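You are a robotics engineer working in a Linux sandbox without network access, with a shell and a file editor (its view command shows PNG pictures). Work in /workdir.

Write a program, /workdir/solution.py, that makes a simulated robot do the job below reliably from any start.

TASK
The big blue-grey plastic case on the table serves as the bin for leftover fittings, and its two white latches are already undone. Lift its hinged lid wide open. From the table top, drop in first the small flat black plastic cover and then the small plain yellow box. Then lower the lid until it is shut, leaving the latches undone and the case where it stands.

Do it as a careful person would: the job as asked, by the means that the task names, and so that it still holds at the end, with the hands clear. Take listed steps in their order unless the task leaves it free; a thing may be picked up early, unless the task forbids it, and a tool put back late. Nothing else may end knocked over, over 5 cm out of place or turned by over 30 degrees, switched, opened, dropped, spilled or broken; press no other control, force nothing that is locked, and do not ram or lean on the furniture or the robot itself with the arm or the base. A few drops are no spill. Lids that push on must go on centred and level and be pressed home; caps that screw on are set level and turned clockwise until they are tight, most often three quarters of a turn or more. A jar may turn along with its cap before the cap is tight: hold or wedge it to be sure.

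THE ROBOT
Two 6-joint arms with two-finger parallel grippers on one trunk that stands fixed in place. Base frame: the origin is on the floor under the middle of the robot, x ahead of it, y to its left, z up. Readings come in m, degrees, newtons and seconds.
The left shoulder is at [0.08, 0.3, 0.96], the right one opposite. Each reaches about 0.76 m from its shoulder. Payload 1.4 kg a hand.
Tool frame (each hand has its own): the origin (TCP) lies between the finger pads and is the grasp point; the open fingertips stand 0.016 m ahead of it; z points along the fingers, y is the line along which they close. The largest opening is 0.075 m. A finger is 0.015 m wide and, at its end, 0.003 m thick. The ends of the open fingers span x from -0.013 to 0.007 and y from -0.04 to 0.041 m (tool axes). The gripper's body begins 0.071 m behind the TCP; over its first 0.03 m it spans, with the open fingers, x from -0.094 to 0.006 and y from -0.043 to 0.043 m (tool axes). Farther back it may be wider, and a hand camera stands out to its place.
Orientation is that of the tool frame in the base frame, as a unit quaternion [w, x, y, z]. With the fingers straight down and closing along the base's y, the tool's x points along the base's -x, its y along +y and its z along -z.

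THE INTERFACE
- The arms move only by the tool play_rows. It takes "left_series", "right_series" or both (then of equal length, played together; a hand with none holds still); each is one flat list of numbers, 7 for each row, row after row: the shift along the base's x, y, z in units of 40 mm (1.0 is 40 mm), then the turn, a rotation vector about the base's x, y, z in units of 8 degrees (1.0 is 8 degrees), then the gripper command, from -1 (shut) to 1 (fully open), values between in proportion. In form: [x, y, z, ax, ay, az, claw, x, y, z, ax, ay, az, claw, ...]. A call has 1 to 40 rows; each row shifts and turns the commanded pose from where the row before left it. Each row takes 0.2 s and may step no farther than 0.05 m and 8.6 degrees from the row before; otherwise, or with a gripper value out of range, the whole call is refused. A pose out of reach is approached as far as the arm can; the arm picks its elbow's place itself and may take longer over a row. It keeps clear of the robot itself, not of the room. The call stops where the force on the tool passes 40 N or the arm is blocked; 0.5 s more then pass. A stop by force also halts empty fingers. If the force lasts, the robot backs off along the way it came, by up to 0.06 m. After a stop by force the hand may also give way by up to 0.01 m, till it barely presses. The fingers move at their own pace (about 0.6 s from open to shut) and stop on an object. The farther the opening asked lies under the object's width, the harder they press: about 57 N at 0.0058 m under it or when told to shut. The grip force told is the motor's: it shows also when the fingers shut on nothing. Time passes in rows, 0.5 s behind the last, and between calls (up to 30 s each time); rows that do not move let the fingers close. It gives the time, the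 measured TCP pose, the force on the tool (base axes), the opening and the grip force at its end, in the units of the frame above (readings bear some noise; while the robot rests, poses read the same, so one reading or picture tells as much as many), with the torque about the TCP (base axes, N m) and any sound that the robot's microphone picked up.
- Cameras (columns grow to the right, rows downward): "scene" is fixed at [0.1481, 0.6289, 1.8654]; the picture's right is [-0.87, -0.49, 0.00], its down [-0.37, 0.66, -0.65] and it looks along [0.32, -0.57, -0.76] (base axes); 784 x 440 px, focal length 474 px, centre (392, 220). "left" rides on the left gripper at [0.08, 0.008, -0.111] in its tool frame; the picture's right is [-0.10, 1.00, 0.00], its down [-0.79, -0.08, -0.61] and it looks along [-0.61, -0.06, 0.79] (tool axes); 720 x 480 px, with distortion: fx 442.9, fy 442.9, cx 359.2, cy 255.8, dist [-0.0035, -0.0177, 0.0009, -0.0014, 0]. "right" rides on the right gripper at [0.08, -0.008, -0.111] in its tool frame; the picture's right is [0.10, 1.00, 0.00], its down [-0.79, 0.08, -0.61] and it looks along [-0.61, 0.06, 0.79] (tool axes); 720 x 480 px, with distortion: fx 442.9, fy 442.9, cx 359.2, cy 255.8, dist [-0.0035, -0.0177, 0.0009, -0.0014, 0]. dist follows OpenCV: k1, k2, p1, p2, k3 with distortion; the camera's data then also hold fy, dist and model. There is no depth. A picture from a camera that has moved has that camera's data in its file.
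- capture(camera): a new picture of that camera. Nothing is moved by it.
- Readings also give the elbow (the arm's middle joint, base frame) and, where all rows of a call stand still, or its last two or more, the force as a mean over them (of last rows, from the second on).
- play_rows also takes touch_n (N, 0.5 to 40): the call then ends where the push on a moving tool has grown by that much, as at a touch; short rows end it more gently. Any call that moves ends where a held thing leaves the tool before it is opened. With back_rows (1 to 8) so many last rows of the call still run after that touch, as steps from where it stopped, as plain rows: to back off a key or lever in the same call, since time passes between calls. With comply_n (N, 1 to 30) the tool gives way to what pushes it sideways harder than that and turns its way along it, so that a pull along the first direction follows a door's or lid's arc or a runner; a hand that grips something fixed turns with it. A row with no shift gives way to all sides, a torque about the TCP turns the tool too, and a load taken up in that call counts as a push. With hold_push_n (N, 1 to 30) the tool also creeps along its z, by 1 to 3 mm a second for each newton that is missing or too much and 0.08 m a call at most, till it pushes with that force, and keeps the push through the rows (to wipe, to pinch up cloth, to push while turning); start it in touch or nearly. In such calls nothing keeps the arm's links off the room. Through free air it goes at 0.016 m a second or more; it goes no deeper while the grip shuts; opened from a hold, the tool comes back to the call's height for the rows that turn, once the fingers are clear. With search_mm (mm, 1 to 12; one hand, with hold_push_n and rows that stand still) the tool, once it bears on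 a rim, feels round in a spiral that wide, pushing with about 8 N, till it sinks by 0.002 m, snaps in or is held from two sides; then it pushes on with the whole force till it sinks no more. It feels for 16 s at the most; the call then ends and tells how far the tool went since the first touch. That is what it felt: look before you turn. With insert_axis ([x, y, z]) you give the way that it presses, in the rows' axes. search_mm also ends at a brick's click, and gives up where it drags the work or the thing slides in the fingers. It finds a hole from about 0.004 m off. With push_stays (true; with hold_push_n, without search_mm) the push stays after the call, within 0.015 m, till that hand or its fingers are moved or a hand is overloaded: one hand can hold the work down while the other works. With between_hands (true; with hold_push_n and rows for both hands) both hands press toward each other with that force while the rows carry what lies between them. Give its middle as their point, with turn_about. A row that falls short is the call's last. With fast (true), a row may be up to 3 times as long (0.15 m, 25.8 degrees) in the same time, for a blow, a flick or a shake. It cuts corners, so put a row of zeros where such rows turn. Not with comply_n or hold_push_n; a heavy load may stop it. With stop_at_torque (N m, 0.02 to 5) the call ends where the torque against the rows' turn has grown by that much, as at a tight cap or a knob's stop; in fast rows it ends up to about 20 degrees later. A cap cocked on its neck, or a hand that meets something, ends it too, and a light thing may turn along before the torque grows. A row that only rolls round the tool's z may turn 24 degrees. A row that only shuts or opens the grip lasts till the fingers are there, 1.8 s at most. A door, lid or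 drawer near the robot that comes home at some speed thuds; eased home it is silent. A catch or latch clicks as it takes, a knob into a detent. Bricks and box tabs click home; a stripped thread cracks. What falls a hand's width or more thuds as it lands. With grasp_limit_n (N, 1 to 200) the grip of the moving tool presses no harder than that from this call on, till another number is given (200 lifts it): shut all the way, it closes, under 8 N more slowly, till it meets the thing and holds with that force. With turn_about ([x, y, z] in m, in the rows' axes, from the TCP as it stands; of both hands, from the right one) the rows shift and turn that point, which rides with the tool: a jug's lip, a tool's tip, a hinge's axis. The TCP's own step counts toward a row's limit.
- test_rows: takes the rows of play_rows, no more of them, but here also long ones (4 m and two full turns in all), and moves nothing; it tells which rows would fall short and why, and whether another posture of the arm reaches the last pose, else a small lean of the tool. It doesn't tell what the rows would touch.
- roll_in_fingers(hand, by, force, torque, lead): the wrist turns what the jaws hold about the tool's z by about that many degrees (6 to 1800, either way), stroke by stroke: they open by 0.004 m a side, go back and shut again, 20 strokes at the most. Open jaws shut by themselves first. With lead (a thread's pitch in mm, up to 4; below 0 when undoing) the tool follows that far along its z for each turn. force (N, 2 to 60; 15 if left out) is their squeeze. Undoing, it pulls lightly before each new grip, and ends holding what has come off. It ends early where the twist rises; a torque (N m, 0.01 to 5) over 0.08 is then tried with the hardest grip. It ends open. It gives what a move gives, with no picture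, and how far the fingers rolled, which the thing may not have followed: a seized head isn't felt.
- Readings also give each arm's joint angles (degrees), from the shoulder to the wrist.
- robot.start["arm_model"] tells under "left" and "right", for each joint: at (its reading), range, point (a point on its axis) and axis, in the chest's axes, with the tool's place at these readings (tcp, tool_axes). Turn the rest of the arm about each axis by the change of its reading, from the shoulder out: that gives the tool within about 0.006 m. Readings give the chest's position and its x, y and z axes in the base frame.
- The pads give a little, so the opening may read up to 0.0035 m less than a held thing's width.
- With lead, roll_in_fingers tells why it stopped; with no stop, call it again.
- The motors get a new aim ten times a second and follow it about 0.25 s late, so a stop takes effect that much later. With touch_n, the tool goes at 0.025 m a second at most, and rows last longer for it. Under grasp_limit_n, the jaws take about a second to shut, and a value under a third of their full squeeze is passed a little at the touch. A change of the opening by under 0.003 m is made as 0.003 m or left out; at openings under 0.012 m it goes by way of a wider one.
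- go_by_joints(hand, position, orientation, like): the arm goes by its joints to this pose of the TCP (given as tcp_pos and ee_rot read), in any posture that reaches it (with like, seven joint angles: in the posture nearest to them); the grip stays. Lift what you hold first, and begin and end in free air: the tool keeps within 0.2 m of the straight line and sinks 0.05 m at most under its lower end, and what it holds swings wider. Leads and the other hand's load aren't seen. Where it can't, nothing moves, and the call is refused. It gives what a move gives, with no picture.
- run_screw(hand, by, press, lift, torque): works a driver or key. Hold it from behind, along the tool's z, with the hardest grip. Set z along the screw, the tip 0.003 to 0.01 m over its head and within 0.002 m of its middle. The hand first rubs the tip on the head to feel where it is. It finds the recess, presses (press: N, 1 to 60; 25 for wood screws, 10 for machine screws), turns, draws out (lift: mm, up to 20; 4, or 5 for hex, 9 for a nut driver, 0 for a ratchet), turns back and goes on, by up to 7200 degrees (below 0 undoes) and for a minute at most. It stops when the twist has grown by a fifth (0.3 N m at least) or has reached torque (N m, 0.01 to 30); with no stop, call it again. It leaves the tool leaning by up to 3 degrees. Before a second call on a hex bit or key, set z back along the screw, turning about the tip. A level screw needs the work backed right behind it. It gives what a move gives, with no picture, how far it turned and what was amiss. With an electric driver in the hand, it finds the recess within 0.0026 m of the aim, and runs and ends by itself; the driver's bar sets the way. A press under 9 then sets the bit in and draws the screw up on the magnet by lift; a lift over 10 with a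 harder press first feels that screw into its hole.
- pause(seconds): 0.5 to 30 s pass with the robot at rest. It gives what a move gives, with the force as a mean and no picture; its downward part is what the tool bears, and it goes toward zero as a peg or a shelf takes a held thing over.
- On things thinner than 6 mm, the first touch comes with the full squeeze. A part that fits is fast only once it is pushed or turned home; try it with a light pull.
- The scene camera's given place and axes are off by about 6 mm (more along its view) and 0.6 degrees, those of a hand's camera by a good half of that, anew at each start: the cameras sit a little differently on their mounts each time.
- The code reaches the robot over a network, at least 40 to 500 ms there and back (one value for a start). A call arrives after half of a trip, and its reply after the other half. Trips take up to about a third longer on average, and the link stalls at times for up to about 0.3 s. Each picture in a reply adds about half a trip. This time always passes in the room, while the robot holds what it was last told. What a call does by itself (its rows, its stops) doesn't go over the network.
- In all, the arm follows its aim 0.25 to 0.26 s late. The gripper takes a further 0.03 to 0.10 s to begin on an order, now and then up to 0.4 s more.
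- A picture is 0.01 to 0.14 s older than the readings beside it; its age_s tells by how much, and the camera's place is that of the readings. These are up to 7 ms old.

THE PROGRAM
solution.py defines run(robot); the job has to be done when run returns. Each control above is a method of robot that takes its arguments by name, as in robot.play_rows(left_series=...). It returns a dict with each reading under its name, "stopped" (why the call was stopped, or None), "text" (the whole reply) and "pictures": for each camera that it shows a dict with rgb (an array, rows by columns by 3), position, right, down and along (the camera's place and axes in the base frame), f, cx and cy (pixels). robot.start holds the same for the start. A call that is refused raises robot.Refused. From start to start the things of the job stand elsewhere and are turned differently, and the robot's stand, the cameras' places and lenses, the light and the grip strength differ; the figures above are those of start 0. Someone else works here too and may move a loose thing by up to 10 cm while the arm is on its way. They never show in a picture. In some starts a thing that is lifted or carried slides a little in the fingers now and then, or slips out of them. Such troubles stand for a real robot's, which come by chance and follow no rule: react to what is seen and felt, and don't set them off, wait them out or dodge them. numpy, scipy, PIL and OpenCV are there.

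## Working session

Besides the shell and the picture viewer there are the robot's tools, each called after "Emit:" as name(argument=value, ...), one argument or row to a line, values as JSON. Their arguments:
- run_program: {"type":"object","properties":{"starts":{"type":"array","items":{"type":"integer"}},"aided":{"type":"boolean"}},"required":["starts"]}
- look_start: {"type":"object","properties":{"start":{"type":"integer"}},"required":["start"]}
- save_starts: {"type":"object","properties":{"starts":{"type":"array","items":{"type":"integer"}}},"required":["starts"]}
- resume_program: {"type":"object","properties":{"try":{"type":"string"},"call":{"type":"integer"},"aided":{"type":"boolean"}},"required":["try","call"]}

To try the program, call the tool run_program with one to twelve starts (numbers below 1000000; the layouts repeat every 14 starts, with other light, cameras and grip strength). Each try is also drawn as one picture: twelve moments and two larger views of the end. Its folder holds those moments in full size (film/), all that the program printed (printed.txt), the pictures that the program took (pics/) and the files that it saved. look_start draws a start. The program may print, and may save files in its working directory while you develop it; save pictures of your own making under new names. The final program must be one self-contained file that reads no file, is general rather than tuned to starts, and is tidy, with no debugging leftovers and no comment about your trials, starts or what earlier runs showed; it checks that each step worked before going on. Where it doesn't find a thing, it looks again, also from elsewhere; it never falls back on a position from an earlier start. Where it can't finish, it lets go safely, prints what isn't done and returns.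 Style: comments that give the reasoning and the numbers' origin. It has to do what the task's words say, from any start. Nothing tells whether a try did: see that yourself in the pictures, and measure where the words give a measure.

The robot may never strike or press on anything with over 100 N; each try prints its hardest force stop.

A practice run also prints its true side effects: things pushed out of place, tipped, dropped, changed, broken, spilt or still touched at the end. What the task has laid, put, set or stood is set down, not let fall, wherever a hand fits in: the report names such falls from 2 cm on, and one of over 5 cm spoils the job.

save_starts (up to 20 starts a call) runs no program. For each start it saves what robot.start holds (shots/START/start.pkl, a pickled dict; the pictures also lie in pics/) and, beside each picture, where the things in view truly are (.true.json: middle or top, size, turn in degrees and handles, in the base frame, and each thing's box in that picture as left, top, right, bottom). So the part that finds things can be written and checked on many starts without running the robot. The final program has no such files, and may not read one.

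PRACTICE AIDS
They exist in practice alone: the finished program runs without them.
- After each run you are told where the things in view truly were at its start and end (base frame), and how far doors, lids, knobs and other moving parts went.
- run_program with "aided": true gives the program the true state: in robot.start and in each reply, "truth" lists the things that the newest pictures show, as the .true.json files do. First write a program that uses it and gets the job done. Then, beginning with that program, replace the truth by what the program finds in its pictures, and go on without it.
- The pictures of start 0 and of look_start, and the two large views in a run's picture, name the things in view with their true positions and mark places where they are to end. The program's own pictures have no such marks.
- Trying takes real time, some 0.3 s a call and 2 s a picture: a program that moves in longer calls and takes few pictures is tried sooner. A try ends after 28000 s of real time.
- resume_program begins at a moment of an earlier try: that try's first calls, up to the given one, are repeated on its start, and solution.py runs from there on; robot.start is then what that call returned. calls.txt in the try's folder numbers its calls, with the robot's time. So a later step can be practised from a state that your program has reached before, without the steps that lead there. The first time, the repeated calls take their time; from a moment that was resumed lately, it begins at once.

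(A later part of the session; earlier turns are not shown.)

View /workdir/dev/z.png

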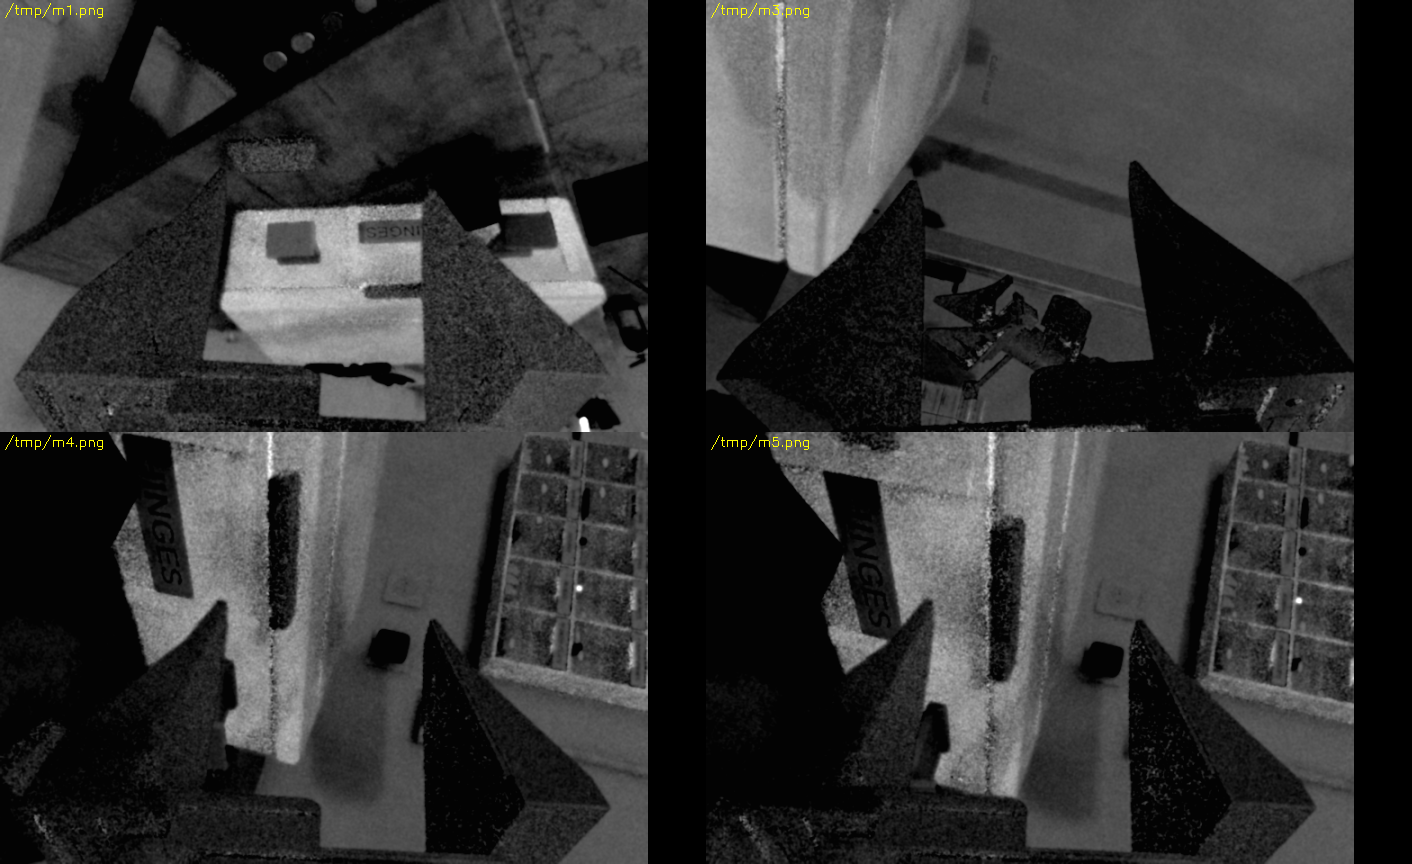

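```bash
cd /workdir; ls; ls dev src runs | head -120; wc -l src/*; cat dev/mk.sh; cat src/a_geom.py
```

```text
dev
old
pics
runs
shots
solution.py
src
start0
dev:
arm.pkl
arm1.py
arm2.py
ba.py
ba2.py
cmap.py
data.py
devhooks.py
dim.pkl
dim2.pkl
err.py
feas.py
fit1.pkl
fit1.py
fit2.py
force.json
infos.pkl
kin.py
lg.sh
lib.py
mk.sh
mont.py
pnp1.py
show.py
t1.py
t2.py
t3.py
t_over.py
t_plan.py
t_plan2.py
t_plan3.py
t_plan4.py
t_plan5.py
t_plan6.py
t_show.py
t_things.py
tab.py
tips.py
tips2.py
tips3.py
util.py
vis.py
x_cal.py
z.png
zoom.py

runs:
002_start8
003_start10
003_start15
003_start3
003_start5
003_start7
004_start8
005_start10
006_start10
007_start10
008_start10
008_start17
008_start5
008_start8
009_start10
009_start5
010_start0
010_start1
010_start19
010_start2
010_start3
010_start4

src:
a_geom.py
b_vision.py
c_plan.py
d_arm.py
e_job.py
  202 src/a_geom.py
  335 src/b_vision.py
  231 src/c_plan.py
   74 src/d_arm.py
  417 src/e_job.py
 1259 total
# mk.sh [extra]: development build;  mk.sh final: the clean program
cd /workdir
S="src/a_geom.py src/b_vision.py src/c_plan.py src/d_arm.py src/e_job.py"
if [ "$1" = final ]; then cat $S | grep -v '#DBG$' > solution.py
else (cat $S dev/devhooks.py; [ -n "$1" ] && cat dev/$1.py) > solution.py; fi
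python3 -c "import ast;ast.parse(open('solution.py').read())"
import itertools
from collections import namedtuple
from contextlib import suppress
from functools import partial
from statistics import median_low

import cv2
import numpy as np
from scipy.ndimage import map_coordinates
from scipy.spatial.transform import Rotation

# Lengths are in metres and angles in degrees, unless a comment says otherwise.
X, Y, Z = np.eye(3)


class Trouble(Exception):
    """A step failed in a way that the program cannot mend."""


# ---------------------------------------------------------------- geometry

class Pose:
    """A rigid motion, or an array of them: a @ b chains two, and a(points) applies one."""

    def __init__(self, rot=np.eye(3), pos=(0, 0, 0)):
        self.rot, self.pos = np.asarray(rot, float), np.asarray(pos, float)
        if self.rot.shape[:-1] != self.pos.shape:
            self.pos = self.pos + np.zeros(self.rot.shape[:-1])
            self.rot = self.rot + np.zeros(self.pos.shape + (3,))

    def __getitem__(self, index):
        return Pose(self.rot[index], self.pos[index])

    def __matmul__(self, other):
        return Pose(self.rot @ other.rot, (self.rot @ other.pos[..., None])[..., 0] + self.pos)

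    def __call__(self, points):
        pos = self.pos if np.ndim(points) == 1 else self.pos[..., None, :]
        return np.asarray(points) @ self.rot.swapaxes(-1, -2) + pos

    def inv(self):
        return Pose(self.rot.swapaxes(-1, -2)) @ Pose(pos=-self.pos)

    def moved(self, step):
        """Shifted by step[:3] and turned by step[3:] about its own origin, in the outer axes."""
        turned = Rotation.from_rotvec(step[..., 3:], degrees=True).as_matrix() @ self.rot
        return Pose(turned, self.pos + step[..., :3])

    def step_to(self, other):
        turned = Rotation.from_matrix(other.rot @ self.rot.swapaxes(-1, -2)).as_rotvec(degrees=True)
        return np.concatenate([other.pos - self.pos, turned], -1)


def shift(x, y, z):
    return Pose(pos=np.stack(np.broadcast_arrays(x, y, z), -1))


def turn(axis, angle):
    cross, angle = np.cross(np.eye(3), axis), np.radians(angle)[..., None, None]
    return Pose(np.eye(3) + np.sin(angle) * cross + (1 - np.cos(angle)) * (cross @ cross))


def pointing(heading, lean, roll):
    """A tool that leans from straight down toward a compass heading, rolled about its own z."""
    return turn(Z, heading) @ turn(Y, 180 - lean) @ turn(Z, roll)


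def yaw_of(pose):
    return np.degrees(np.arctan2(pose.rot[1, 0], pose.rot[0, 0]))


def combinations(*choices):
    """One flat array for each list of choices, which together hold every combination."""
    return [grid.ravel() for grid in np.meshgrid(*choices, indexing="ij")]


# Everything is modelled as boxes with rounded edges. A box is `marked` if it has the colour
# by which the thing is told from its surroundings.
Box = namedtuple("Box", "pose half radius marked")


def box(xs, ys, zs, radius=0.0, marked=False):
    spans = np.sort([xs, ys, zs])
    return Box(shift(*spans.mean(1)), (spans[:, 1] - spans[:, 0]) / 2, radius, marked)


def placed(pose, boxes):
    return [b._replace(pose=pose @ b.pose) for b in boxes]


def corners(b):
    return b.pose(np.array(list(itertools.product((-1, 1), repeat=3))) * b.half)


def distances(boxes, points):
    """Each point's distance from the nearest box; below zero inside one."""
    columns = np.ascontiguousarray(points.reshape(-1, 3).T)
    nearest = np.inf
    for b in boxes:
        out = abs(b.pose.rot.T @ (columns - b.pose.pos[:, None])) - b.half[:, None]
        nearest = np.minimum(nearest, np.linalg.norm(np.maximum(out, 0), axis=0) + np.minimum(out.max(0), 0))
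    return nearest.reshape(points.shape[:-1])


# ---------------------------------------------------------------- the things

TABLE = 0.88

Thing = namedtuple("Thing", "name colour rests radius contrast")
COVER = Thing("black cover", "black", ((0.04, 0.02, 0.008), (0.04, 0.008, 0.02)), 0.004, 0.6)
YELLOW_BOX = Thing("yellow box", "yellow",
                   ((0.021, 0.015, 0.039), (0.039, 0.021, 0.015), (0.039, 0.015, 0.021)), 0.002, 0.35)

HINGE = np.array([0, 0.148, 0.101])
WIDE_OPEN = 100


def lid_pose(angle):
    return shift(*HINGE) @ turn(X, -angle) @ shift(*-HINGE)


def case_body():
    boxes = [box((-0.195, 0.195), (-0.144, 0.144), (0, 0.1), 0.005, True),
             box((-0.044, 0.044), (-0.1455, -0.14), (0.0265, 0.05))]
    undone = shift(0, -0.146, 0.074) @ turn(X, 80)
    for xs in ((-0.1325, -0.088), (0.088, 0.1325)):
        boxes += placed(undone, [box(xs, (-0.008, 0.001), (-0.003, 0.055), 0.001),
                                 box(xs, (-0.023, 0.0105), (0.052, 0.058), 0.001)])
    return boxes


def case_lid(angle):
    return placed(lid_pose(angle), [
        box((-0.197, 0.197), (-0.144, 0.146), (0.104, 0.1245), 0.006, True),
        box((-0.0415, 0.0415), (-0.1605, -0.138), (0.108, 0.118), 0.004)])


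CONTENTS = 0.025


def open_case(angle):
    """The open case as obstacles: four walls round the layer of loose fittings, latches and lid."""
    walls = [box((side * 0.187, side * 0.195), (-0.1455, 0.1455), (0, 0.1)) for side in (-1, 1)]
    walls += [box((-0.195, 0.195), (side * 0.1375, side * 0.1455), (0, 0.1)) for side in (-1, 1)]
    return walls + case_body()[1:] + case_lid(angle)


def layer(height):
    """The table with all that is lower than this on it."""
    return box((0, 2), (-2, 2), (0, TABLE + height))


# ---------------------------------------------------------------- the arms' build

BASES = {"left": np.array([0.06, 0.3, 0.96]), "right": np.array([0.06, -0.3, 0.96])}
SHOULDER_OUT = 0.02
LINKS = np.array([0.264, 0.2522, 0.074])
WRIST_TO_TCP = np.array([0.0442, 0, 0.1663])
JOINT_LOW = np.array([-140, -85, 22, -71, -84, -114])
JOINT_HIGH = np.array([140, 115, 157, 99, 84, 114])
OPENING = 0.075


def arm_points(hand, q):
    """Shoulder, elbow, end of the forearm and wrist."""
    pitch = np.radians(np.cumsum(q[..., 1:4], -1))
    links = LINKS[:, None] * np.stack([np.sin(pitch), 0 * pitch, np.cos(pitch)], -1)
    return BASES[hand] + turn(Z, q[..., 0])(np.cumsum(np.insert(links, 0, SHOULDER_OUT * X, -2), -2))


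def forward(hand, q):
    wrist = turn(Z, q[..., 0]) @ turn(Y, q[..., 1:4].sum(-1)) @ turn(X, -q[..., 4]) @ turn(Z, q[..., 5])
    return Pose(wrist.rot, arm_points(hand, q)[..., -1, :]) @ shift(*WRIST_TO_TCP)


def inverse(hand, pose):
    """Joint angles for a tool pose. Out of reach they come with a straight elbow."""
    x, y, z = np.moveaxis(pose(-WRIST_TO_TCP) - BASES[hand], -1, 0)
    heading = np.arctan2(y, x)
    tool = turn(Z, -np.degrees(heading)) @ pose
    ahead, aside, upward = np.moveaxis(tool.rot[..., 2], -1, 0)
    pitch, side = np.arctan2(ahead, upward) % (2 * np.pi), np.arcsin(np.clip(aside, -1, 1))
    upper, fore, last = LINKS
    out, up = np.hypot(x, y) - SHOULDER_OUT - last * np.sin(pitch), z - last * np.cos(pitch)
    elbow = np.arccos(np.clip((out**2 + up**2 - upper**2 - fore**2) / (2 * upper * fore), -1, 1))
    shoulder = np.arctan2(out, up) - np.arctan2(fore * np.sin(elbow), upper + fore * np.cos(elbow))
    rest = (turn(X, np.degrees(side)) @ turn(Y, -np.degrees(pitch)) @ tool).rot
    roll = np.arctan2(rest[..., 1, 0], rest[..., 0, 0])
    return np.degrees(np.stack([heading, shoulder, elbow, pitch - shoulder - elbow, side, roll], -1))


def joint_room(q):
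    return np.minimum(q - JOINT_LOW, JOINT_HIGH - q).min(-1)


FINGER = np.array([(0.016, -0.009, 0.003), (0, -0.014, 0.007), (-0.02, -0.028, 0.012),
                   (-0.04, -0.055, 0.017), (-0.062, -0.094, 0.023)])


def finger_points(opening, side):
    return np.array([(x, side * (opening / 2 + y), z) for z, back, thick in FINGER
                     for x in np.linspace(back, 0.007, 2 + int(-back / 0.02)) for y in (0, thick)])
```

```bash
cd /workdir; cat src/b_vision.py
```

```text
# ---------------------------------------------------------------- pictures

class View:
    """A picture, free of distortion, with its camera and the colour maps that tell things apart."""

    def __init__(self, picture, name, q):
        self.name, self.q = name, q
        axes = np.array([picture["right"], picture["down"], picture["along"]]).T
        self.pose = self.told = Pose(Rotation.from_matrix(axes).as_matrix(), picture["position"])
        self.focal = np.array([picture["f"], picture.get("fy", picture["f"])])
        self.centre = np.array([picture["cx"], picture["cy"]]) - 0.5
        rgb = np.asarray(picture["rgb"])
        if "dist" in picture:
            lens = np.r_[np.c_[np.diag(self.focal), self.centre], [Z]]
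            maps = cv2.initUndistortRectifyMap(lens, np.array(picture["dist"], float), None, lens,
                                               rgb.shape[1::-1], cv2.CV_32FC1)
            rgb = cv2.remap(rgb, *maps, cv2.INTER_LINEAR, borderMode=cv2.BORDER_REPLICATE)
        self.rgb = rgb
        self.free = np.pad(np.ones(np.subtract(rgb.shape[:2], 2), np.float32), 1)
        soft = cv2.GaussianBlur(rgb.astype(np.float32), (0, 0), 0.8) + 12
        red, green, blue = np.log(soft).transpose(2, 0, 1)
        tint = blue - red
        grey = (abs(tint) < 0.2) & (green > np.median(green))
        tint -= np.median(tint[grey]) if grey.any() else 0
        self.maps = {"blue": np.clip(tint, -0.12, 0.3) / 0.25,
                     "yellow": np.clip(np.minimum(red, green) - blue - 0.2, 0, 0.8) / 0.8,
                     "black": (np.min([red, green, blue], 0) - 2 * np.max([red, green, blue], 0)) / 0.6}

    def pixels(self, in_camera):
        return in_camera[..., :2] / np.maximum(in_camera[..., 2:], 1e-3) * self.focal + self.centre

    def project(self, points):
        return self.pixels(self.pose.inv()(points))

    def hide(self, points, border=6):
        if self.pose.inv()(points)[:, 2].max() < 0.02:
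            return
        hull = cv2.convexHull(np.clip(self.project(points), -5e3, 5e3).astype(np.int32))
        cv2.fillConvexPoly(self.free, hull, 0)
        cv2.polylines(self.free, [hull], True, 0, 2 * border)


def sample(image, pixels):
    return map_coordinates(image, [pixels[..., 1], pixels[..., 0]], order=1, mode="nearest")


def ray_depths(boxes, eye, targets):
    """For each box, how far along each ray (1 is at its target) the ray enters it."""
    depths = []
    for b in boxes:
        start, way = b.pose.inv()(eye), (targets - eye) @ b.pose.rot + 1e-12
        half = b.half - 0.3 * b.radius
        ends = np.array([(-half - start) / way, (half - start) / way])
        enter, leave = ends.min(0).max(-1), ends.max(0).min(-1)
        depths.append(np.where((0 < enter) & (enter < leave), enter, np.inf))
    return np.array(depths)


def outline(boxes, eye, spacing):
    """Points on the visible borders of the marked boxes, and the way to the marked side."""
    points, normals, owners = [], [], []
    for index, b in enumerate(boxes):
        seen_from, core = b.pose.inv()(eye), b.half - b.radius
        for along, signs in itertools.product(range(3), itertools.product((-1, 1), repeat=2)):
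            across = [(along + 1) % 3, (along + 2) % 3]
            facing = signs * seen_from[across] > b.half[across]
            count = int(2 * core[along] / spacing + 0.5)
            if facing.sum() != 1 or not count:
                continue
            edge = np.zeros((count, 3))
            edge[:, along] = np.linspace(-1, 1, 2 * count + 1)[1::2] * core[along]
            edge[:, across] = signs * core[across]
            out = np.cross(edge[0] - seen_from, np.eye(3)[along])
            out *= np.sign(out[across] @ signs) / np.linalg.norm(out)
            points += list(b.pose(edge + b.radius * out))
            normals += [b.pose.rot @ out] * count
            owners += [index] * count
    points, normals, owners = np.array(points), np.array(normals), np.array(owners)
    marked = np.array([b.marked for b in boxes] + [False])
    inner, outer = (np.r_[ray_depths(boxes, eye, points + side * normals), [np.full(len(points), 1e9)]]
                    for side in (-0.002, 0.002))
    keep = (inner.argmin(0) == owners) & (marked[outer.argmin(0)] != marked[owners]) & (outer.min(0) > 0.9)
    return points[keep], (normals * np.where(marked[owners], -1, 1)[:, None])[keep]


FINGER_OUTLINE = 1e-3 * np.array([(5.5, 18.4, -36.1), (6.1, 7.3, -10.9), (5.3, 3.3, 16.5),
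                                  (7.1, -0.4, 11.9), (-4.2, -0.6, 11.9), (-34.1, -0.1, -26.9)])


def finger_outline(opening, eye, spacing):
    points, inward = [], []
    for side in (-1, 1):
        bends = (FINGER_OUTLINE + opening / 2 * Y) * (1, side, 1)
        for a, b in zip(bends, bends[1:]):
            count = max(3, int(np.linalg.norm(b - a) / spacing))
            normal = np.cross(b - a, a - eye)
            points += list(np.linspace(a, b, count + 2)[1:-1])
            inward += [normal * np.sign(normal @ (bends.mean(0) - a)) / np.linalg.norm(normal)] * count
    return np.array(points), np.array(inward)


def projected_outline(view, shape, pose, spacing):
    points, inward = shape(pose.inv()(view.pose.pos), spacing)
    ahead = (view.pose.inv() @ pose)(points)[:, 2] > 0.03
    points, inward = points[ahead], inward[ahead]
    pixels = view.project(pose(points))
    inward = view.project(pose(points + 1e-3 * inward)) - pixels
    return points, pixels, inward / (np.linalg.norm(inward, axis=1, keepdims=True) + 1e-9)


Fit = namedtuple("Fit", "pose matches share weight")
NUDGES = np.diag([1e-4] * 3 + [1e-2] * 3)


def refine(view, colour, shape, pose, expected, spread, spacing):
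    """Pull the outline onto the picture's edges by Gauss-Newton steps, in a narrowing band."""
    for band in (12, 9, 7, 5, 3, 3):
        points, pixels, inward = projected_outline(view, shape, pose, spacing)
        if len(points) < 8:
            return Fit(pose, 0, 0, None)
        offsets = np.arange(-band - 2, band + 2.1, 0.5)
        lines = pixels[:, None] + offsets[:, None] * inward[:, None]
        sideways = inward[:, None, ::-1] * (1.5, -1.5)
        profile = np.mean([sample(view.maps[colour], lines + k * sideways) for k in (-1, 0, 1)], 0)
        free = sample(view.free, lines) > 0.99
        free = free[:, 8:] & free[:, :-8]
        rise, offsets = (profile[:, 8:] - profile[:, :-8]) * free, offsets[4:-4]
        peak = offsets[(rise * (1 - 0.3 * (offsets / band) ** 2)).argmax(1)]
        rise *= abs(offsets - peak[:, None]) <= 2
        strength = rise.max(1)
        crest = np.maximum(rise - 0.7 * strength[:, None], 1e-9)
        miss = crest @ offsets / crest.sum(1)
        slopes = ((view.project(pose.moved(NUDGES)(points)) - pixels) * inward).sum(2).T / NUDGES.sum(1)
        step, pull = np.zeros(6), np.linalg.inv(spread)
        for _ in range(4):
            trust = np.clip((strength - 0.08) / 0.25, 0, 1) / 2.5**2
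            trust /= (1 + ((miss - slopes @ step) / (0.4 * band)) ** 2) ** 2
            weight = slopes.T * trust @ slopes
            step = np.linalg.solve(weight + pull, slopes.T @ (trust * miss) + pull @ pose.step_to(expected))
        pose = pose.moved(step)
    seen = free[:, len(offsets) // 2]
    matches = int((seen & (strength > 0.15) & (abs(miss - slopes @ step) < 2)).sum())
    view.debug = (pixels[seen], ((strength > 0.15) & (abs(miss - slopes @ step) < 2))[seen])  #DBG
    return Fit(pose, matches, matches / max(seen.sum(), 1), weight)


def fit_outline(view, colour, shape, expected, spread, spacing, tries=5):
    """The pose near `expected` (covariance `spread`) in which the boxes best explain the picture."""
    points, _, inward = projected_outline(view, shape, expected, 2 * spacing)
    starts = [expected]
    if len(points) and tries:
        steps = np.random.default_rng(0).multivariate_normal(np.zeros(6), 1.5 * spread, 4000)
        pixels = view.project(expected.moved(steps)(points))
        soft = cv2.GaussianBlur(view.maps[colour], (0, 0), 3)
        inside, outside = pixels + 7 * inward, pixels - 7 * inward
        free = sample(view.free, inside) * sample(view.free, outside) > 0.99
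        score = (np.minimum(sample(soft, inside) - sample(soft, outside), 1) * free).sum(1)
        for _ in range(tries):
            best = score.argmax()
            starts.append(expected.moved(steps[best]))
            score[np.linalg.norm(pixels - pixels[best], axis=2).mean(1) < 8] = -np.inf
    fits = [refine(view, colour, shape, start, expected, spread, spacing) for start in starts]
    best = max(fits, key=lambda fit: fit.matches)
    return refine(view, colour, shape, best.pose, expected, spread, spacing)


GRID = 0.005
GRID_X, GRID_Y = np.arange(0.15, 1.0, GRID), np.arange(-0.55, 0.65, GRID)


def from_above(view, colour, height):
    """A colour map as it would look from straight above if all of it lay at this height."""
    points = np.stack([*np.meshgrid(GRID_X, GRID_Y), np.full((len(GRID_Y), len(GRID_X)), height)], -1)
    pixels = view.project(points)
    return points, sample(view.maps[colour], pixels), sample(view.free, pixels) > 0.99


def rectangle(half, yaw, grow, reach):
    cells = np.arange(-round(reach / GRID), round(reach / GRID) + 1) * GRID
    points = turn(Z, -yaw)(np.stack([*np.meshgrid(cells, cells), np.zeros((len(cells),) * 2)], -1))
    return (abs(points[..., :2]) <= np.array(half) + grow).all(-1).astype(np.float32)


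def spot_case(view):
    """A first guess of the case's pose: the blue patch most like its lid."""
    points, blue, free = from_above(view, "blue", TABLE + 0.1)
    blue = np.where(free, np.clip(2 * blue - 1, -1, 1), 0).astype(np.float32)
    guesses = []
    for yaw in range(0, 180, 5):
        lid, around = (rectangle((0.195, 0.145), yaw, grow, 0.3) for grow in (0, 0.04))
        score = cv2.filter2D(blue, -1, 2 * lid - around, borderType=cv2.BORDER_CONSTANT)
        middle = points.reshape(-1, 3)[score.argmax()] * (1, 1, 0) + TABLE * Z
        faces_robot = turn(Z, yaw)(Y) @ (middle - BASES["right"]) > 0
        guesses.append((score.max(), shift(*middle) @ turn(Z, yaw if faces_robot else yaw - 180)))
    return max(guesses, key=lambda guess: guess[0])[1]


def contrasts(view, colour, poses, half):
    """For boxes in these poses, the colour just inside their silhouettes less that just outside."""
    middle = view.project(poses.pos)[..., None, :]
    arms = (view.project(poses(np.diag(half))) - view.project(poses(-np.diag(half)))) / 2
    sides = np.sign(arms[..., None, 0] * arms[..., None, :, 1] - arms[..., None, 1] * arms[..., None, :, 0]) @ arms
    rim = np.concatenate([sign * sides + part * arms for sign in (-1, 1) for part in (-0.6, 0, 0.6)], -2)
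    inside, outside = middle + 0.75 * rim, middle + 1.25 * rim
    free = sample(view.free, inside) * sample(view.free, outside) > 0.99
    rise = np.minimum(sample(view.maps[colour], inside) - sample(view.maps[colour], outside), 1)
    length = np.tile(np.linalg.norm(arms, axis=-1), 6)
    return (np.where(free, rise, 0.1) * length).sum(-1) / length.sum(-1)


Sighting = namedtuple("Sighting", "sure score box")


def spot_thing(view, thing, scenery):
    """The best match for the thing at rest on the table, or None if nothing looks like it."""
    guesses = []
    for half in map(np.array, thing.rests):
        points, shade, free = from_above(view, thing.colour, TABLE + half[2])
        points = points[free & (shade - cv2.blur(shade, (21, 21)) > 0.25)]
        points = points[ray_depths(scenery, view.pose.pos, points).min(0) > 1]
        if not len(points):
            continue
        index, yaw = combinations(range(len(points)), range(0, 180, 15))
        poses = Pose(pos=points[index]) @ turn(Z, yaw)
        score = contrasts(view, thing.colour, poses, half)
        for _ in range(3):
            best = score.argmax()
            if score[best] > 0.7 * thing.contrast:
                guesses.append((score[best], Box(poses[best], half, thing.radius, True)))
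            score[np.linalg.norm(poses.pos - poses.pos[best], axis=1) < 0.04] = -np.inf
    sightings = [examine(view, thing, guess, 0.006) for _, guess in sorted(guesses, key=lambda pair: -pair[0])[:5]]
    return max(sightings, key=lambda seen: (seen.sure, seen.score), default=None)


def examine(view, thing, guess, doubt):
    """Fit the thing's outline near a guess, and judge whether that really is the thing."""
    shape = partial(outline, [guess._replace(pose=Pose())])
    spread = np.diag([doubt, doubt, 0.004, 0.7, 0.7, 12]) ** 2
    fit = fit_outline(view, thing.colour, shape, guess.pose, spread, 0.003)
    whole = fit.matches / len(projected_outline(view, shape, fit.pose, 0.003)[0])
    contrast = contrasts(view, thing.colour, fit.pose, guess.half)
    note("   cand", thing.name, guess.half * 1e3, fit.pose.pos * 1e3, round(yaw_of(fit.pose)), fit.matches, round(fit.share, 2), round(whole, 2), round(contrast, 2))  #DBG
    view.fits = getattr(view, "fits", []) + [(whole + contrast, view.debug)]  #DBG
    return Sighting(whole >= 0.7 and contrast >= thing.contrast, whole + contrast,
                    guess._replace(pose=Pose(pos=fit.pose.pos) @ turn(Z, yaw_of(fit.pose))))


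def lies_in_case(view, thing, case):
    return None


# ---------------------------------------------------------------- what is where

class Estimate:
    """A Kalman filter over the case's place and the errors of the arms and cameras."""

    CASE = slice(0, 3)
    MOUNT = {"scene": slice(3, 9), "left": slice(9, 15), "right": slice(15, 21)}
    JOINTS = {"left": slice(21, 27), "right": slice(27, 33)}

    def __init__(self):
        hand_camera = [0.0022] * 3 + [0.35] * 3
        self.sigma = np.array([0.025, 0.025, 4] + [0.006] * 3 + [0.6] * 3 + hand_camera * 2
                              + [1, 1.5, 1.5, 2.5, 2.5, 2.5] * 2)
        self.state, self.spread = np.zeros(33), np.diag(self.sigma**2)

    def restart_case(self, pose):
        self.state[self.CASE] = *pose.pos[:2], yaw_of(pose)
        self.spread[self.CASE] = self.spread[:, self.CASE] = 0
        self.spread[self.CASE, self.CASE] = np.diag(self.sigma[self.CASE] ** 2)

    def case(self, state=None):
        x, y, yaw = (self.state if state is None else state)[self.CASE]
        return shift(x, y, TABLE) @ turn(Z, yaw)

    def offsets(self, hand):
        return self.state[self.JOINTS[hand]]

    def loosen_case(self):
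        """Working the lid may have nudged the case."""
        self.spread[self.CASE, self.CASE] += np.diag([0.003, 0.003, 0.8]) ** 2

    def camera(self, view, state):
        pose = view.told @ Pose().moved(state[self.MOUNT[view.name]])
        if view.name in self.JOINTS:
            true = forward(view.name, view.q + state[self.JOINTS[view.name]])
            pose = true @ forward(view.name, view.q).inv() @ pose
        return pose

    def correct(self, view):
        view.pose = self.camera(view, self.state)

    def learn(self, view, colour, shapes, where, spacing):
        """Fit shapes that the state puts at where(state), and correct the state by the best fit.

        Returns that shape's key, or None if none of them fits."""
        self.correct(view)
        expected = where(self.state)

        def apparent(state):
            return expected.step_to(view.pose @ self.camera(view, state).inv() @ where(state))

        slopes = np.array([apparent(self.state + n) / n.sum() for n in np.diag(self.sigma / 100)]).T
        spread = slopes @ self.spread @ slopes.T + np.diag([0.001] * 3 + [0.15] * 3) ** 2
        fits = {key: fit_outline(view, colour, shape, expected, spread, spacing, 5 if len(shapes) == 1 else 1)
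                for key, shape in shapes.items()}
        scores = {key: fit.matches * fit.share for key, fit in fits.items()}
        best = median_low(key for key in scores if scores[key] >= 0.96 * max(scores.values()))
        fit = fits[best]
        note("   fits", view.name, colour, {round(float(k), 1): (f.matches, round(float(f.share), 2)) for k, f in fits.items()})  #DBG
        refine(view, colour, shapes[best], fit.pose, expected, spread, spacing)  #DBG
        if fit.matches < 40 or fit.share < 0.55:
            return None
        gain = self.spread @ slopes.T @ np.linalg.inv(spread)
        remaining = np.linalg.inv(np.linalg.inv(spread) + fit.weight)
        self.state += gain @ expected.step_to(fit.pose)
        self.spread -= gain @ (spread - remaining) @ gain.T
        self.correct(view)
        return best

    def see_fingers(self, view, opening):
        def tool(state):
            return forward(view.name, view.q + state[self.JOINTS[view.name]])

        return self.learn(view, "black", {opening: partial(finger_outline, opening)}, tool, 0.003) is not None

    def see_case(self, view, lid_angles):
        if view.name in self.JOINTS:
            self.spread[self.JOINTS[view.name], self.JOINTS[view.name]] += 0.2**2 * np.eye(6)
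        self.spread[self.CASE, self.CASE] += np.diag([0.0005, 0.0005, 0.1]) ** 2
        spacing = 7 * np.linalg.norm(self.case().pos - view.pose.pos) / view.focal[0]
        shapes = {angle: partial(outline, case_body() + case_lid(angle)) for angle in lid_angles}
        return self.learn(view, "blue", shapes, self.case, spacing)
```

```bash
cd /workdir; cat src/c_plan.py; cat src/d_arm.py
```

```text
# ---------------------------------------------------------------- planning

CAMERA = np.array([0.08, 0, -0.111])
SIGHT = np.array([-0.37, 0, 0.93])
FINGERTIP = 0.016
TRAVEL = 0.13
PARKED = {"left": np.array([35, -15, 85, 80, 0, 0]), "right": np.array([-35, -15, 85, 80, 0, 0])}
OTHER = {"left": "right", "right": "left"}


def hand_points(opening):
    """Points on the surface of fingers, gripper body and camera, in the tool's axes."""
    body = itertools.product(np.linspace(-0.094, 0.006, 5), (-0.045, 0, 0.045), (-0.071, -0.1))
    camera = CAMERA + 0.02 * np.r_[np.eye(3), -np.eye(3), [(-1.5, 0, 0), (-3, 0, 0)]]
    return np.vstack([finger_points(opening, -1), finger_points(opening, 1), list(body), camera])


def surface(b):
    """Points on a box: its corners and the middles of its edges and faces."""
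    return b.pose(np.array(list(itertools.product((-1, 0, 1), repeat=3))) * b.half)


def link_ends(hand, q):
    return np.concatenate([arm_points(hand, q), forward(hand, q)([(-0.044, 0, -0.12)])], -2)


def arm_parts(hand, q, opening, from_own_camera):
    """Clouds of points whose convex hulls cover the arm in a picture."""
    tool = forward(hand, q)
    parts = [tool(finger_points(opening, side)) for side in (-1, 1)]
    if from_own_camera:
        return parts + [tool(corners(box((-0.09, 0.009), (-0.065, 0.065), (-0.085, -0.06))))]
    ends, ball = link_ends(hand, q), 0.05 * np.r_[np.eye(3), -np.eye(3)]
    return [tool(hand_points(opening))] + [np.r_[a + ball, b + ball] for a, b in zip(ends, ends[1:])]


def arm_boxes(hand, q):
    """The arm as an obstacle to the other one; the robot keeps their axes about 0.15 m apart."""
    ends = np.r_[link_ends(hand, q), [forward(hand, q).pos]]
    return [Box(Pose(Rotation.align_vectors([b - a], [Z])[0].as_matrix(), (a + b) / 2),
                0.1 + np.linalg.norm(b - a) / 2 * Z, 0, False) for a, b in zip(ends, ends[1:])]


def clearance(hand, q, points, obstacles):
    """The least distance from the obstacles of the arm's links and of these points of the tool."""
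    ends = link_ends(hand, q)
    links = np.concatenate(np.linspace(ends[..., 1:-1, :], ends[..., 2:, :], 7), -2)
    return np.minimum(distances(obstacles, forward(hand, q)(points)).min(-1),
                      distances(obstacles, links).min(-1) - 0.045)


def between(start, end, step):
    """Joint angles on the way from start to end, so many degrees apart at most."""
    return np.linspace(start, end, int(abs(end - start).max() / step) + 2)[1:]


def straight(start, end):
    """Poses on the straight way from start to end, 1 cm and 3 degrees apart at most."""
    step = start.step_to(end)
    count = int(max(np.linalg.norm(step[:3]) / 0.01, np.linalg.norm(step[3:]) / 3)) + 1
    return start.moved(np.linspace(0 * step, step, count + 1)[1:])


def route(hand, start, end, points, obstacles):
    """Joint angles to pass on a free way from start to end: direct, or round by one more place."""
    wanted = min(0.02, *clearance(hand, np.array([start, end]), points, obstacles)) - 0.003
    if clearance(hand, between(start, end, 2), points, obstacles).min() >= wanted:
        return [end]
    rng = np.random.default_rng(0)
    count = 3000
    vias = (start + (end - start) * rng.uniform(0, 1, (count, 1))
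            + rng.normal(0, 1, (count, 6)) * rng.uniform(3, 30, (count, 1)))
    vias = vias[joint_room(vias) > 0]
    vias = vias[clearance(hand, vias, points, obstacles) >= wanted]
    detour = np.linalg.norm(vias - start, axis=1) + np.linalg.norm(vias - end, axis=1)
    for via in vias[detour.argsort()]:
        path = np.r_[between(start, via, 2), between(via, end, 2)]
        if clearance(hand, path, points, obstacles).min() >= wanted:
            return [via, end]
    raise Trouble(f"there is no free way for the {hand} arm")


def raised(hand, q, points):
    """The arm swung up about its shoulder alone, until these points are at the height of travel."""
    for _ in range(3):
        tool = forward(hand, q)
        lacking = np.maximum(TABLE + TRAVEL - tool(points)[..., 2].min(-1), 0)
        reach = np.linalg.norm((tool.pos - BASES[hand])[..., :2], axis=-1)
        q = q - np.degrees(lacking / reach)[..., None] * np.eye(6)[1]
    return q


def way_out(hand, poses, back, points):
    """Joint angles from each pose back along the fingers, and then up to the height of travel."""
    near = [inverse(hand, poses @ shift(0, 0, -part * back)) for part in (0, 0.5, 1)]
    return np.stack(near + list(np.linspace(near[-1], raised(hand, near[-1], points), 5)[1:]), -2)


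def tightness(hand, ways, points, obstacles):
    """A cost, in metres, for ways that pass near obstacles or joint limits; over 1 if too near."""
    room = joint_room(ways).min(-1)
    points = np.broadcast_to(points, (len(ways), *points.shape[-2:]))
    free, near = np.zeros(len(ways)), room > -5
    free[near] = clearance(hand, ways[near], points[near, None], obstacles).min(-1)
    cost = 2 * np.maximum(0.022 - free, 0) + 0.002 * np.maximum(5 - room, 0)
    return cost + (free < 0.005) + (room < 0)


def best_plan(plan, low, high, count):
    """Random search in a box of parameters, each round nearer to the best of the round before.

    `plan` gives arrays with one entry for each set of parameters; the first holds the costs."""
    rng = np.random.default_rng(0)
    trials = rng.uniform(low, high, (count, len(low)))
    for scale in (0.12, 0.08, 0.05, 0.03):
        elite = trials[plan(trials)[0].argsort()[:6]]
        nearby = np.repeat(elite, 25, 0) + scale * np.subtract(high, low) * rng.normal(size=(150, len(low)))
        trials = np.clip(np.r_[elite, nearby], low, high)
    results = plan(trials)
    return [each[results[0].argmin()] for each in results]


def wrist_turns(hand, targets, lean, side, roll):
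    """Tool orientations by the wrist's own three turns, for an arm that points at the targets."""
    x, y, _ = np.moveaxis(targets - BASES[hand], -1, 0)
    return pointing(np.degrees(np.arctan2(y, x)), lean, 0) @ turn(X, side) @ turn(Z, roll)


def viewpoint(hand, target, scenery, rng):
    """A cost and joint angles from which the hand's camera sees the target, clear of its fingers."""
    lean, side, roll, distance = rng.uniform((0, -40, -90, 0.24), (60, 40, 90, 0.32), (1500, 4)).T
    tools = wrist_turns(hand, target, lean, side, roll)
    sight = tools(SIGHT)
    eyes = target - distance[:, None] * sight
    q = inverse(hand, Pose(tools.rot, eyes - tools(CAMERA)))
    fine = joint_room(q) > 3
    obstacles = scenery + [layer(0.1)] + arm_boxes(OTHER[hand], PARKED[OTHER[hand]])
    fine &= clearance(hand, q, hand_points(OPENING), obstacles) > 0.02
    blocked = sum(ray_depths(scenery, target + aside, eyes).min(0) < 1 for aside in 0.03 * np.r_[[X, Y, -X, -Y]])
    elevation = np.degrees(np.arcsin(-sight[:, 2]))
    cost = np.where(fine, abs(elevation - 70) + 0.1 * (abs(side) + abs(roll)) + 20 * blocked, np.inf)
    cost += rng.uniform(0, 10, len(cost))
    return cost.min(), q[cost.argmin()]


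Grasp = namedtuple("Grasp", "cost hand pose opening width held way")
Spot = namedtuple("Spot", "cost way middle")
PINCH = np.array([-0.003, 0, 0.008])
SLACK = 0.026
RELEASE = 0.016


def scrapes_table(poses, points):
    """Whether any part of the hand but its fingertips comes near the table."""
    return poses(points[points[:, 2] < -0.03])[..., 2].min(-1) < TABLE + 0.012


def pinch(hand, thing, yaw, obstacles):
    """This hand's best grasp across one pair of sides of a box on the table."""
    length, width, height = 2 * abs(turn(Z, yaw)(thing.half))
    points = hand_points(width + SLACK)

    def plan(trials):
        tilt, side, twist, along = trials.T
        poses = (thing.pose @ turn(Z, yaw) @ shift(along, 0, max(height / 2 - 0.028, 0))
                 @ turn(Z, twist) @ turn(X, side) @ pointing(0, tilt, 0) @ shift(*-PINCH))
        poses = shift(0, 0, np.maximum(TABLE + 0.002 - poses(points)[..., 2].min(-1), 0)) @ poses
        held = poses.inv() @ thing.pose
        load = surface(thing._replace(pose=held))
        back = np.minimum(FINGERTIP + 0.015 - load[..., 2].min(-1), 0.06)
        loaded = np.concatenate([np.broadcast_to(points, (len(load), *points.shape)), load], 1)
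        ways = way_out(hand, poses, back, loaded)
        cost = tightness(hand, ways, loaded, obstacles) + scrapes_table(poses, points)
        return cost + abs(trials) @ (0.0003, 0.003, 0.001, 0.6), poses, held, ways

    limits = np.array([60, 8, 12, max(length / 2 - 0.016, 0)])
    cost, pose, held, way = best_plan(plan, -limits, limits, 600)
    return Grasp(cost, hand, pose, width + SLACK, width, thing._replace(pose=held), way)


def grasps(hand, thing, obstacles):
    """All the ways in which this hand can pinch a box on the table."""
    found = [pinch(hand, thing, yaw, obstacles) for yaw in (0, 90, 180, 270)
             if 2 * abs(turn(Z, yaw)(thing.half))[1] + SLACK <= OPENING]
    return [grasp for grasp in found if grasp.cost < 1]


def best_pull(thing, on_table, obstacles):
    """The short shift along the table that leaves the most room for a hand over the thing.

    The table's edges run along the base's axes, so the rectangle round the middles of what
    stands on it is table for certain; the thing's middle stays in that."""
    heading, length = combinations(range(0, 360, 15), (0.035, 0.07))
    pulls = length[:, None] * turn(Z, heading)(X)
    ends = thing.pose.pos + pulls
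    safe = (abs(ends - np.clip(ends, np.min(on_table, 0), np.max(on_table, 0)))[:, :2] < 0.003).all(1)
    safe &= distances(obstacles, surface(thing) + pulls[:, None]).min(1) > 0.005
    return pulls[np.where(safe, distances(obstacles, ends + 0.07 * Z), -1).argmax()] if safe.any() else None


def touch(hand, thing, pull, obstacles):
    """This hand's best way to set its shut fingertips on a box's top and draw it along."""
    top, points = thing.pose(thing.half * Z), hand_points(0)

    def plan(trials):
        poses = Pose(wrist_turns(hand, top, *trials.T).rot, top) @ shift(0, 0, -FINGERTIP)
        ways = [way_out(hand, shift(*part * pull) @ poses, 0.06, points) for part in (0, 0.5, 1)]
        cost = tightness(hand, np.concatenate(ways, 1), points, obstacles) + scrapes_table(poses, points)
        return cost + abs(trials) @ (0.0003, 0.0006, 0.0001), poses, ways[0]

    cost, pose, way = best_plan(plan, (-10, -40, -90), (55, 40, 90), 400)
    return Grasp(cost, hand, pose, 0, 0, None, way)


def spot_in_case(hand, held, width, case, obstacles):
    """Where in the case to let go of a box held like this, so that it has the least way to fall."""
    points = np.vstack([hand_points(width + RELEASE), surface(held)])

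    def plan(trials):
        u, v, lean, side, roll, gap = trials.T
        targets = case(np.c_[u, v, 0 * u])
        tools = Pose(wrist_turns(hand, targets, lean, side, roll).rot, targets)
        tools = shift(0, 0, TABLE + CONTENTS + 0.003 + gap - tools(points)[..., 2].min(-1)) @ tools
        middles, ways = tools(held.pose.pos), way_out(hand, tools, 0.035, points)
        fall = middles[:, 2] - TABLE - CONTENTS - held.half.min()
        return fall + tightness(hand, ways, points, obstacles), ways, middles

    low, high = (-0.14, -0.09, -10, -55, -115, 0), (0.14, 0.09, 65, 55, 115, 0.06)
    return Spot(*best_plan(plan, low, high, 2000))


# ---------------------------------------------------------------- moving

class Stopped(Trouble):
    """A move ended before its last row."""


class Arm:
    def __init__(self, robot, estimate, hand):
        self.robot, self.estimate, self.hand = robot, estimate, hand
        self.read(robot.start)
        self.aim = self.told
        self.grip = OPENING

    def read(self, reply):
        w, *xyz = reply[self.hand + "_ee_rot"]
        self.told = Pose(Rotation.from_quat([*xyz, w]).as_matrix(), reply[self.hand + "_tcp_pos"])
        self.q = inverse(self.hand, self.told)
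        self.opening = reply[self.hand + "_width"]
        self.force = np.array(reply[self.hand + "_wrist_force"])  #DBG

    def angles(self):
        """The true joint angles, as far as they are known."""
        return self.q + self.estimate.offsets(self.hand)

    def pose(self):
        return forward(self.hand, self.angles())

    def play(self, aims, pace=0.045, **options):
        """Send the motors through these joint readings, at `pace` metres a row at the most."""
        rows = []
        for q in aims:
            step = self.aim.step_to(forward(self.hand, q))
            self.aim = self.aim.moved(step)
            count = int(max(np.linalg.norm(step[:3]) / pace, np.linalg.norm(step[3:]) / min(8, 400 * pace))) + 1
            rows += [[*step[:3] / count / 0.04, *step[3:] / count / 8, 2 * self.grip / OPENING - 1]] * count
        for first in range(0, len(rows), 40):
            series = np.ravel(rows[first:first + 40]).tolist()
            reply = self.robot.play_rows(**{self.hand + "_series": series}, **options)
            q0 = self.q  #DBG
            self.read(reply)
            if first + 40 >= len(rows): LAG.append((self.hand, q0, [np.array(a) for a in aims], self.q, self.force, self.grip))  #DBG
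            if reply["stopped"] or "out of reach" in reply["text"]:
                note("STOP", reply["text"])  #DBG
                self.aim = self.told
                raise Stopped(f"the {self.hand} arm was stopped: {reply['stopped'] or 'out of reach'}")

    def set_grip(self, opening, **options):
        self.grip = np.clip(opening, 0, OPENING)
        self.play([inverse(self.hand, self.aim)] * 3, **options)

    def follow(self, path, **options):
        """Move through these true joint angles."""
        if joint_room(np.array(path)).min() < -4:
            raise Trouble(f"the {self.hand} arm cannot reach where it has to")
        self.play(np.array(path) - self.estimate.offsets(self.hand), **options)

    def swing(self, stops, step=5, **options):
        """Move from each of these joint angles to the next with all joints in step."""
        stops = [self.angles(), *stops]
        self.follow(np.concatenate([between(a, b, step) for a, b in zip(stops, stops[1:])]), **options)

    def slide(self, goal, **options):
        """Move the tool along a straight line."""
        self.follow(inverse(self.hand, straight(self.pose(), goal)), **options)

    def settle(self, goal, tolerance=0.0015):
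        """Friction leaves each joint short of its aim: ask for what is missing on top."""
        for _ in range(4):
            if np.linalg.norm(self.pose().pos - goal.pos) < tolerance:
                break
            self.play([inverse(self.hand, self.aim) + inverse(self.hand, goal) - self.angles()], pace=0.01)
            note("   settle", mm(goal.step_to(self.pose())), self.force)  #DBG
```

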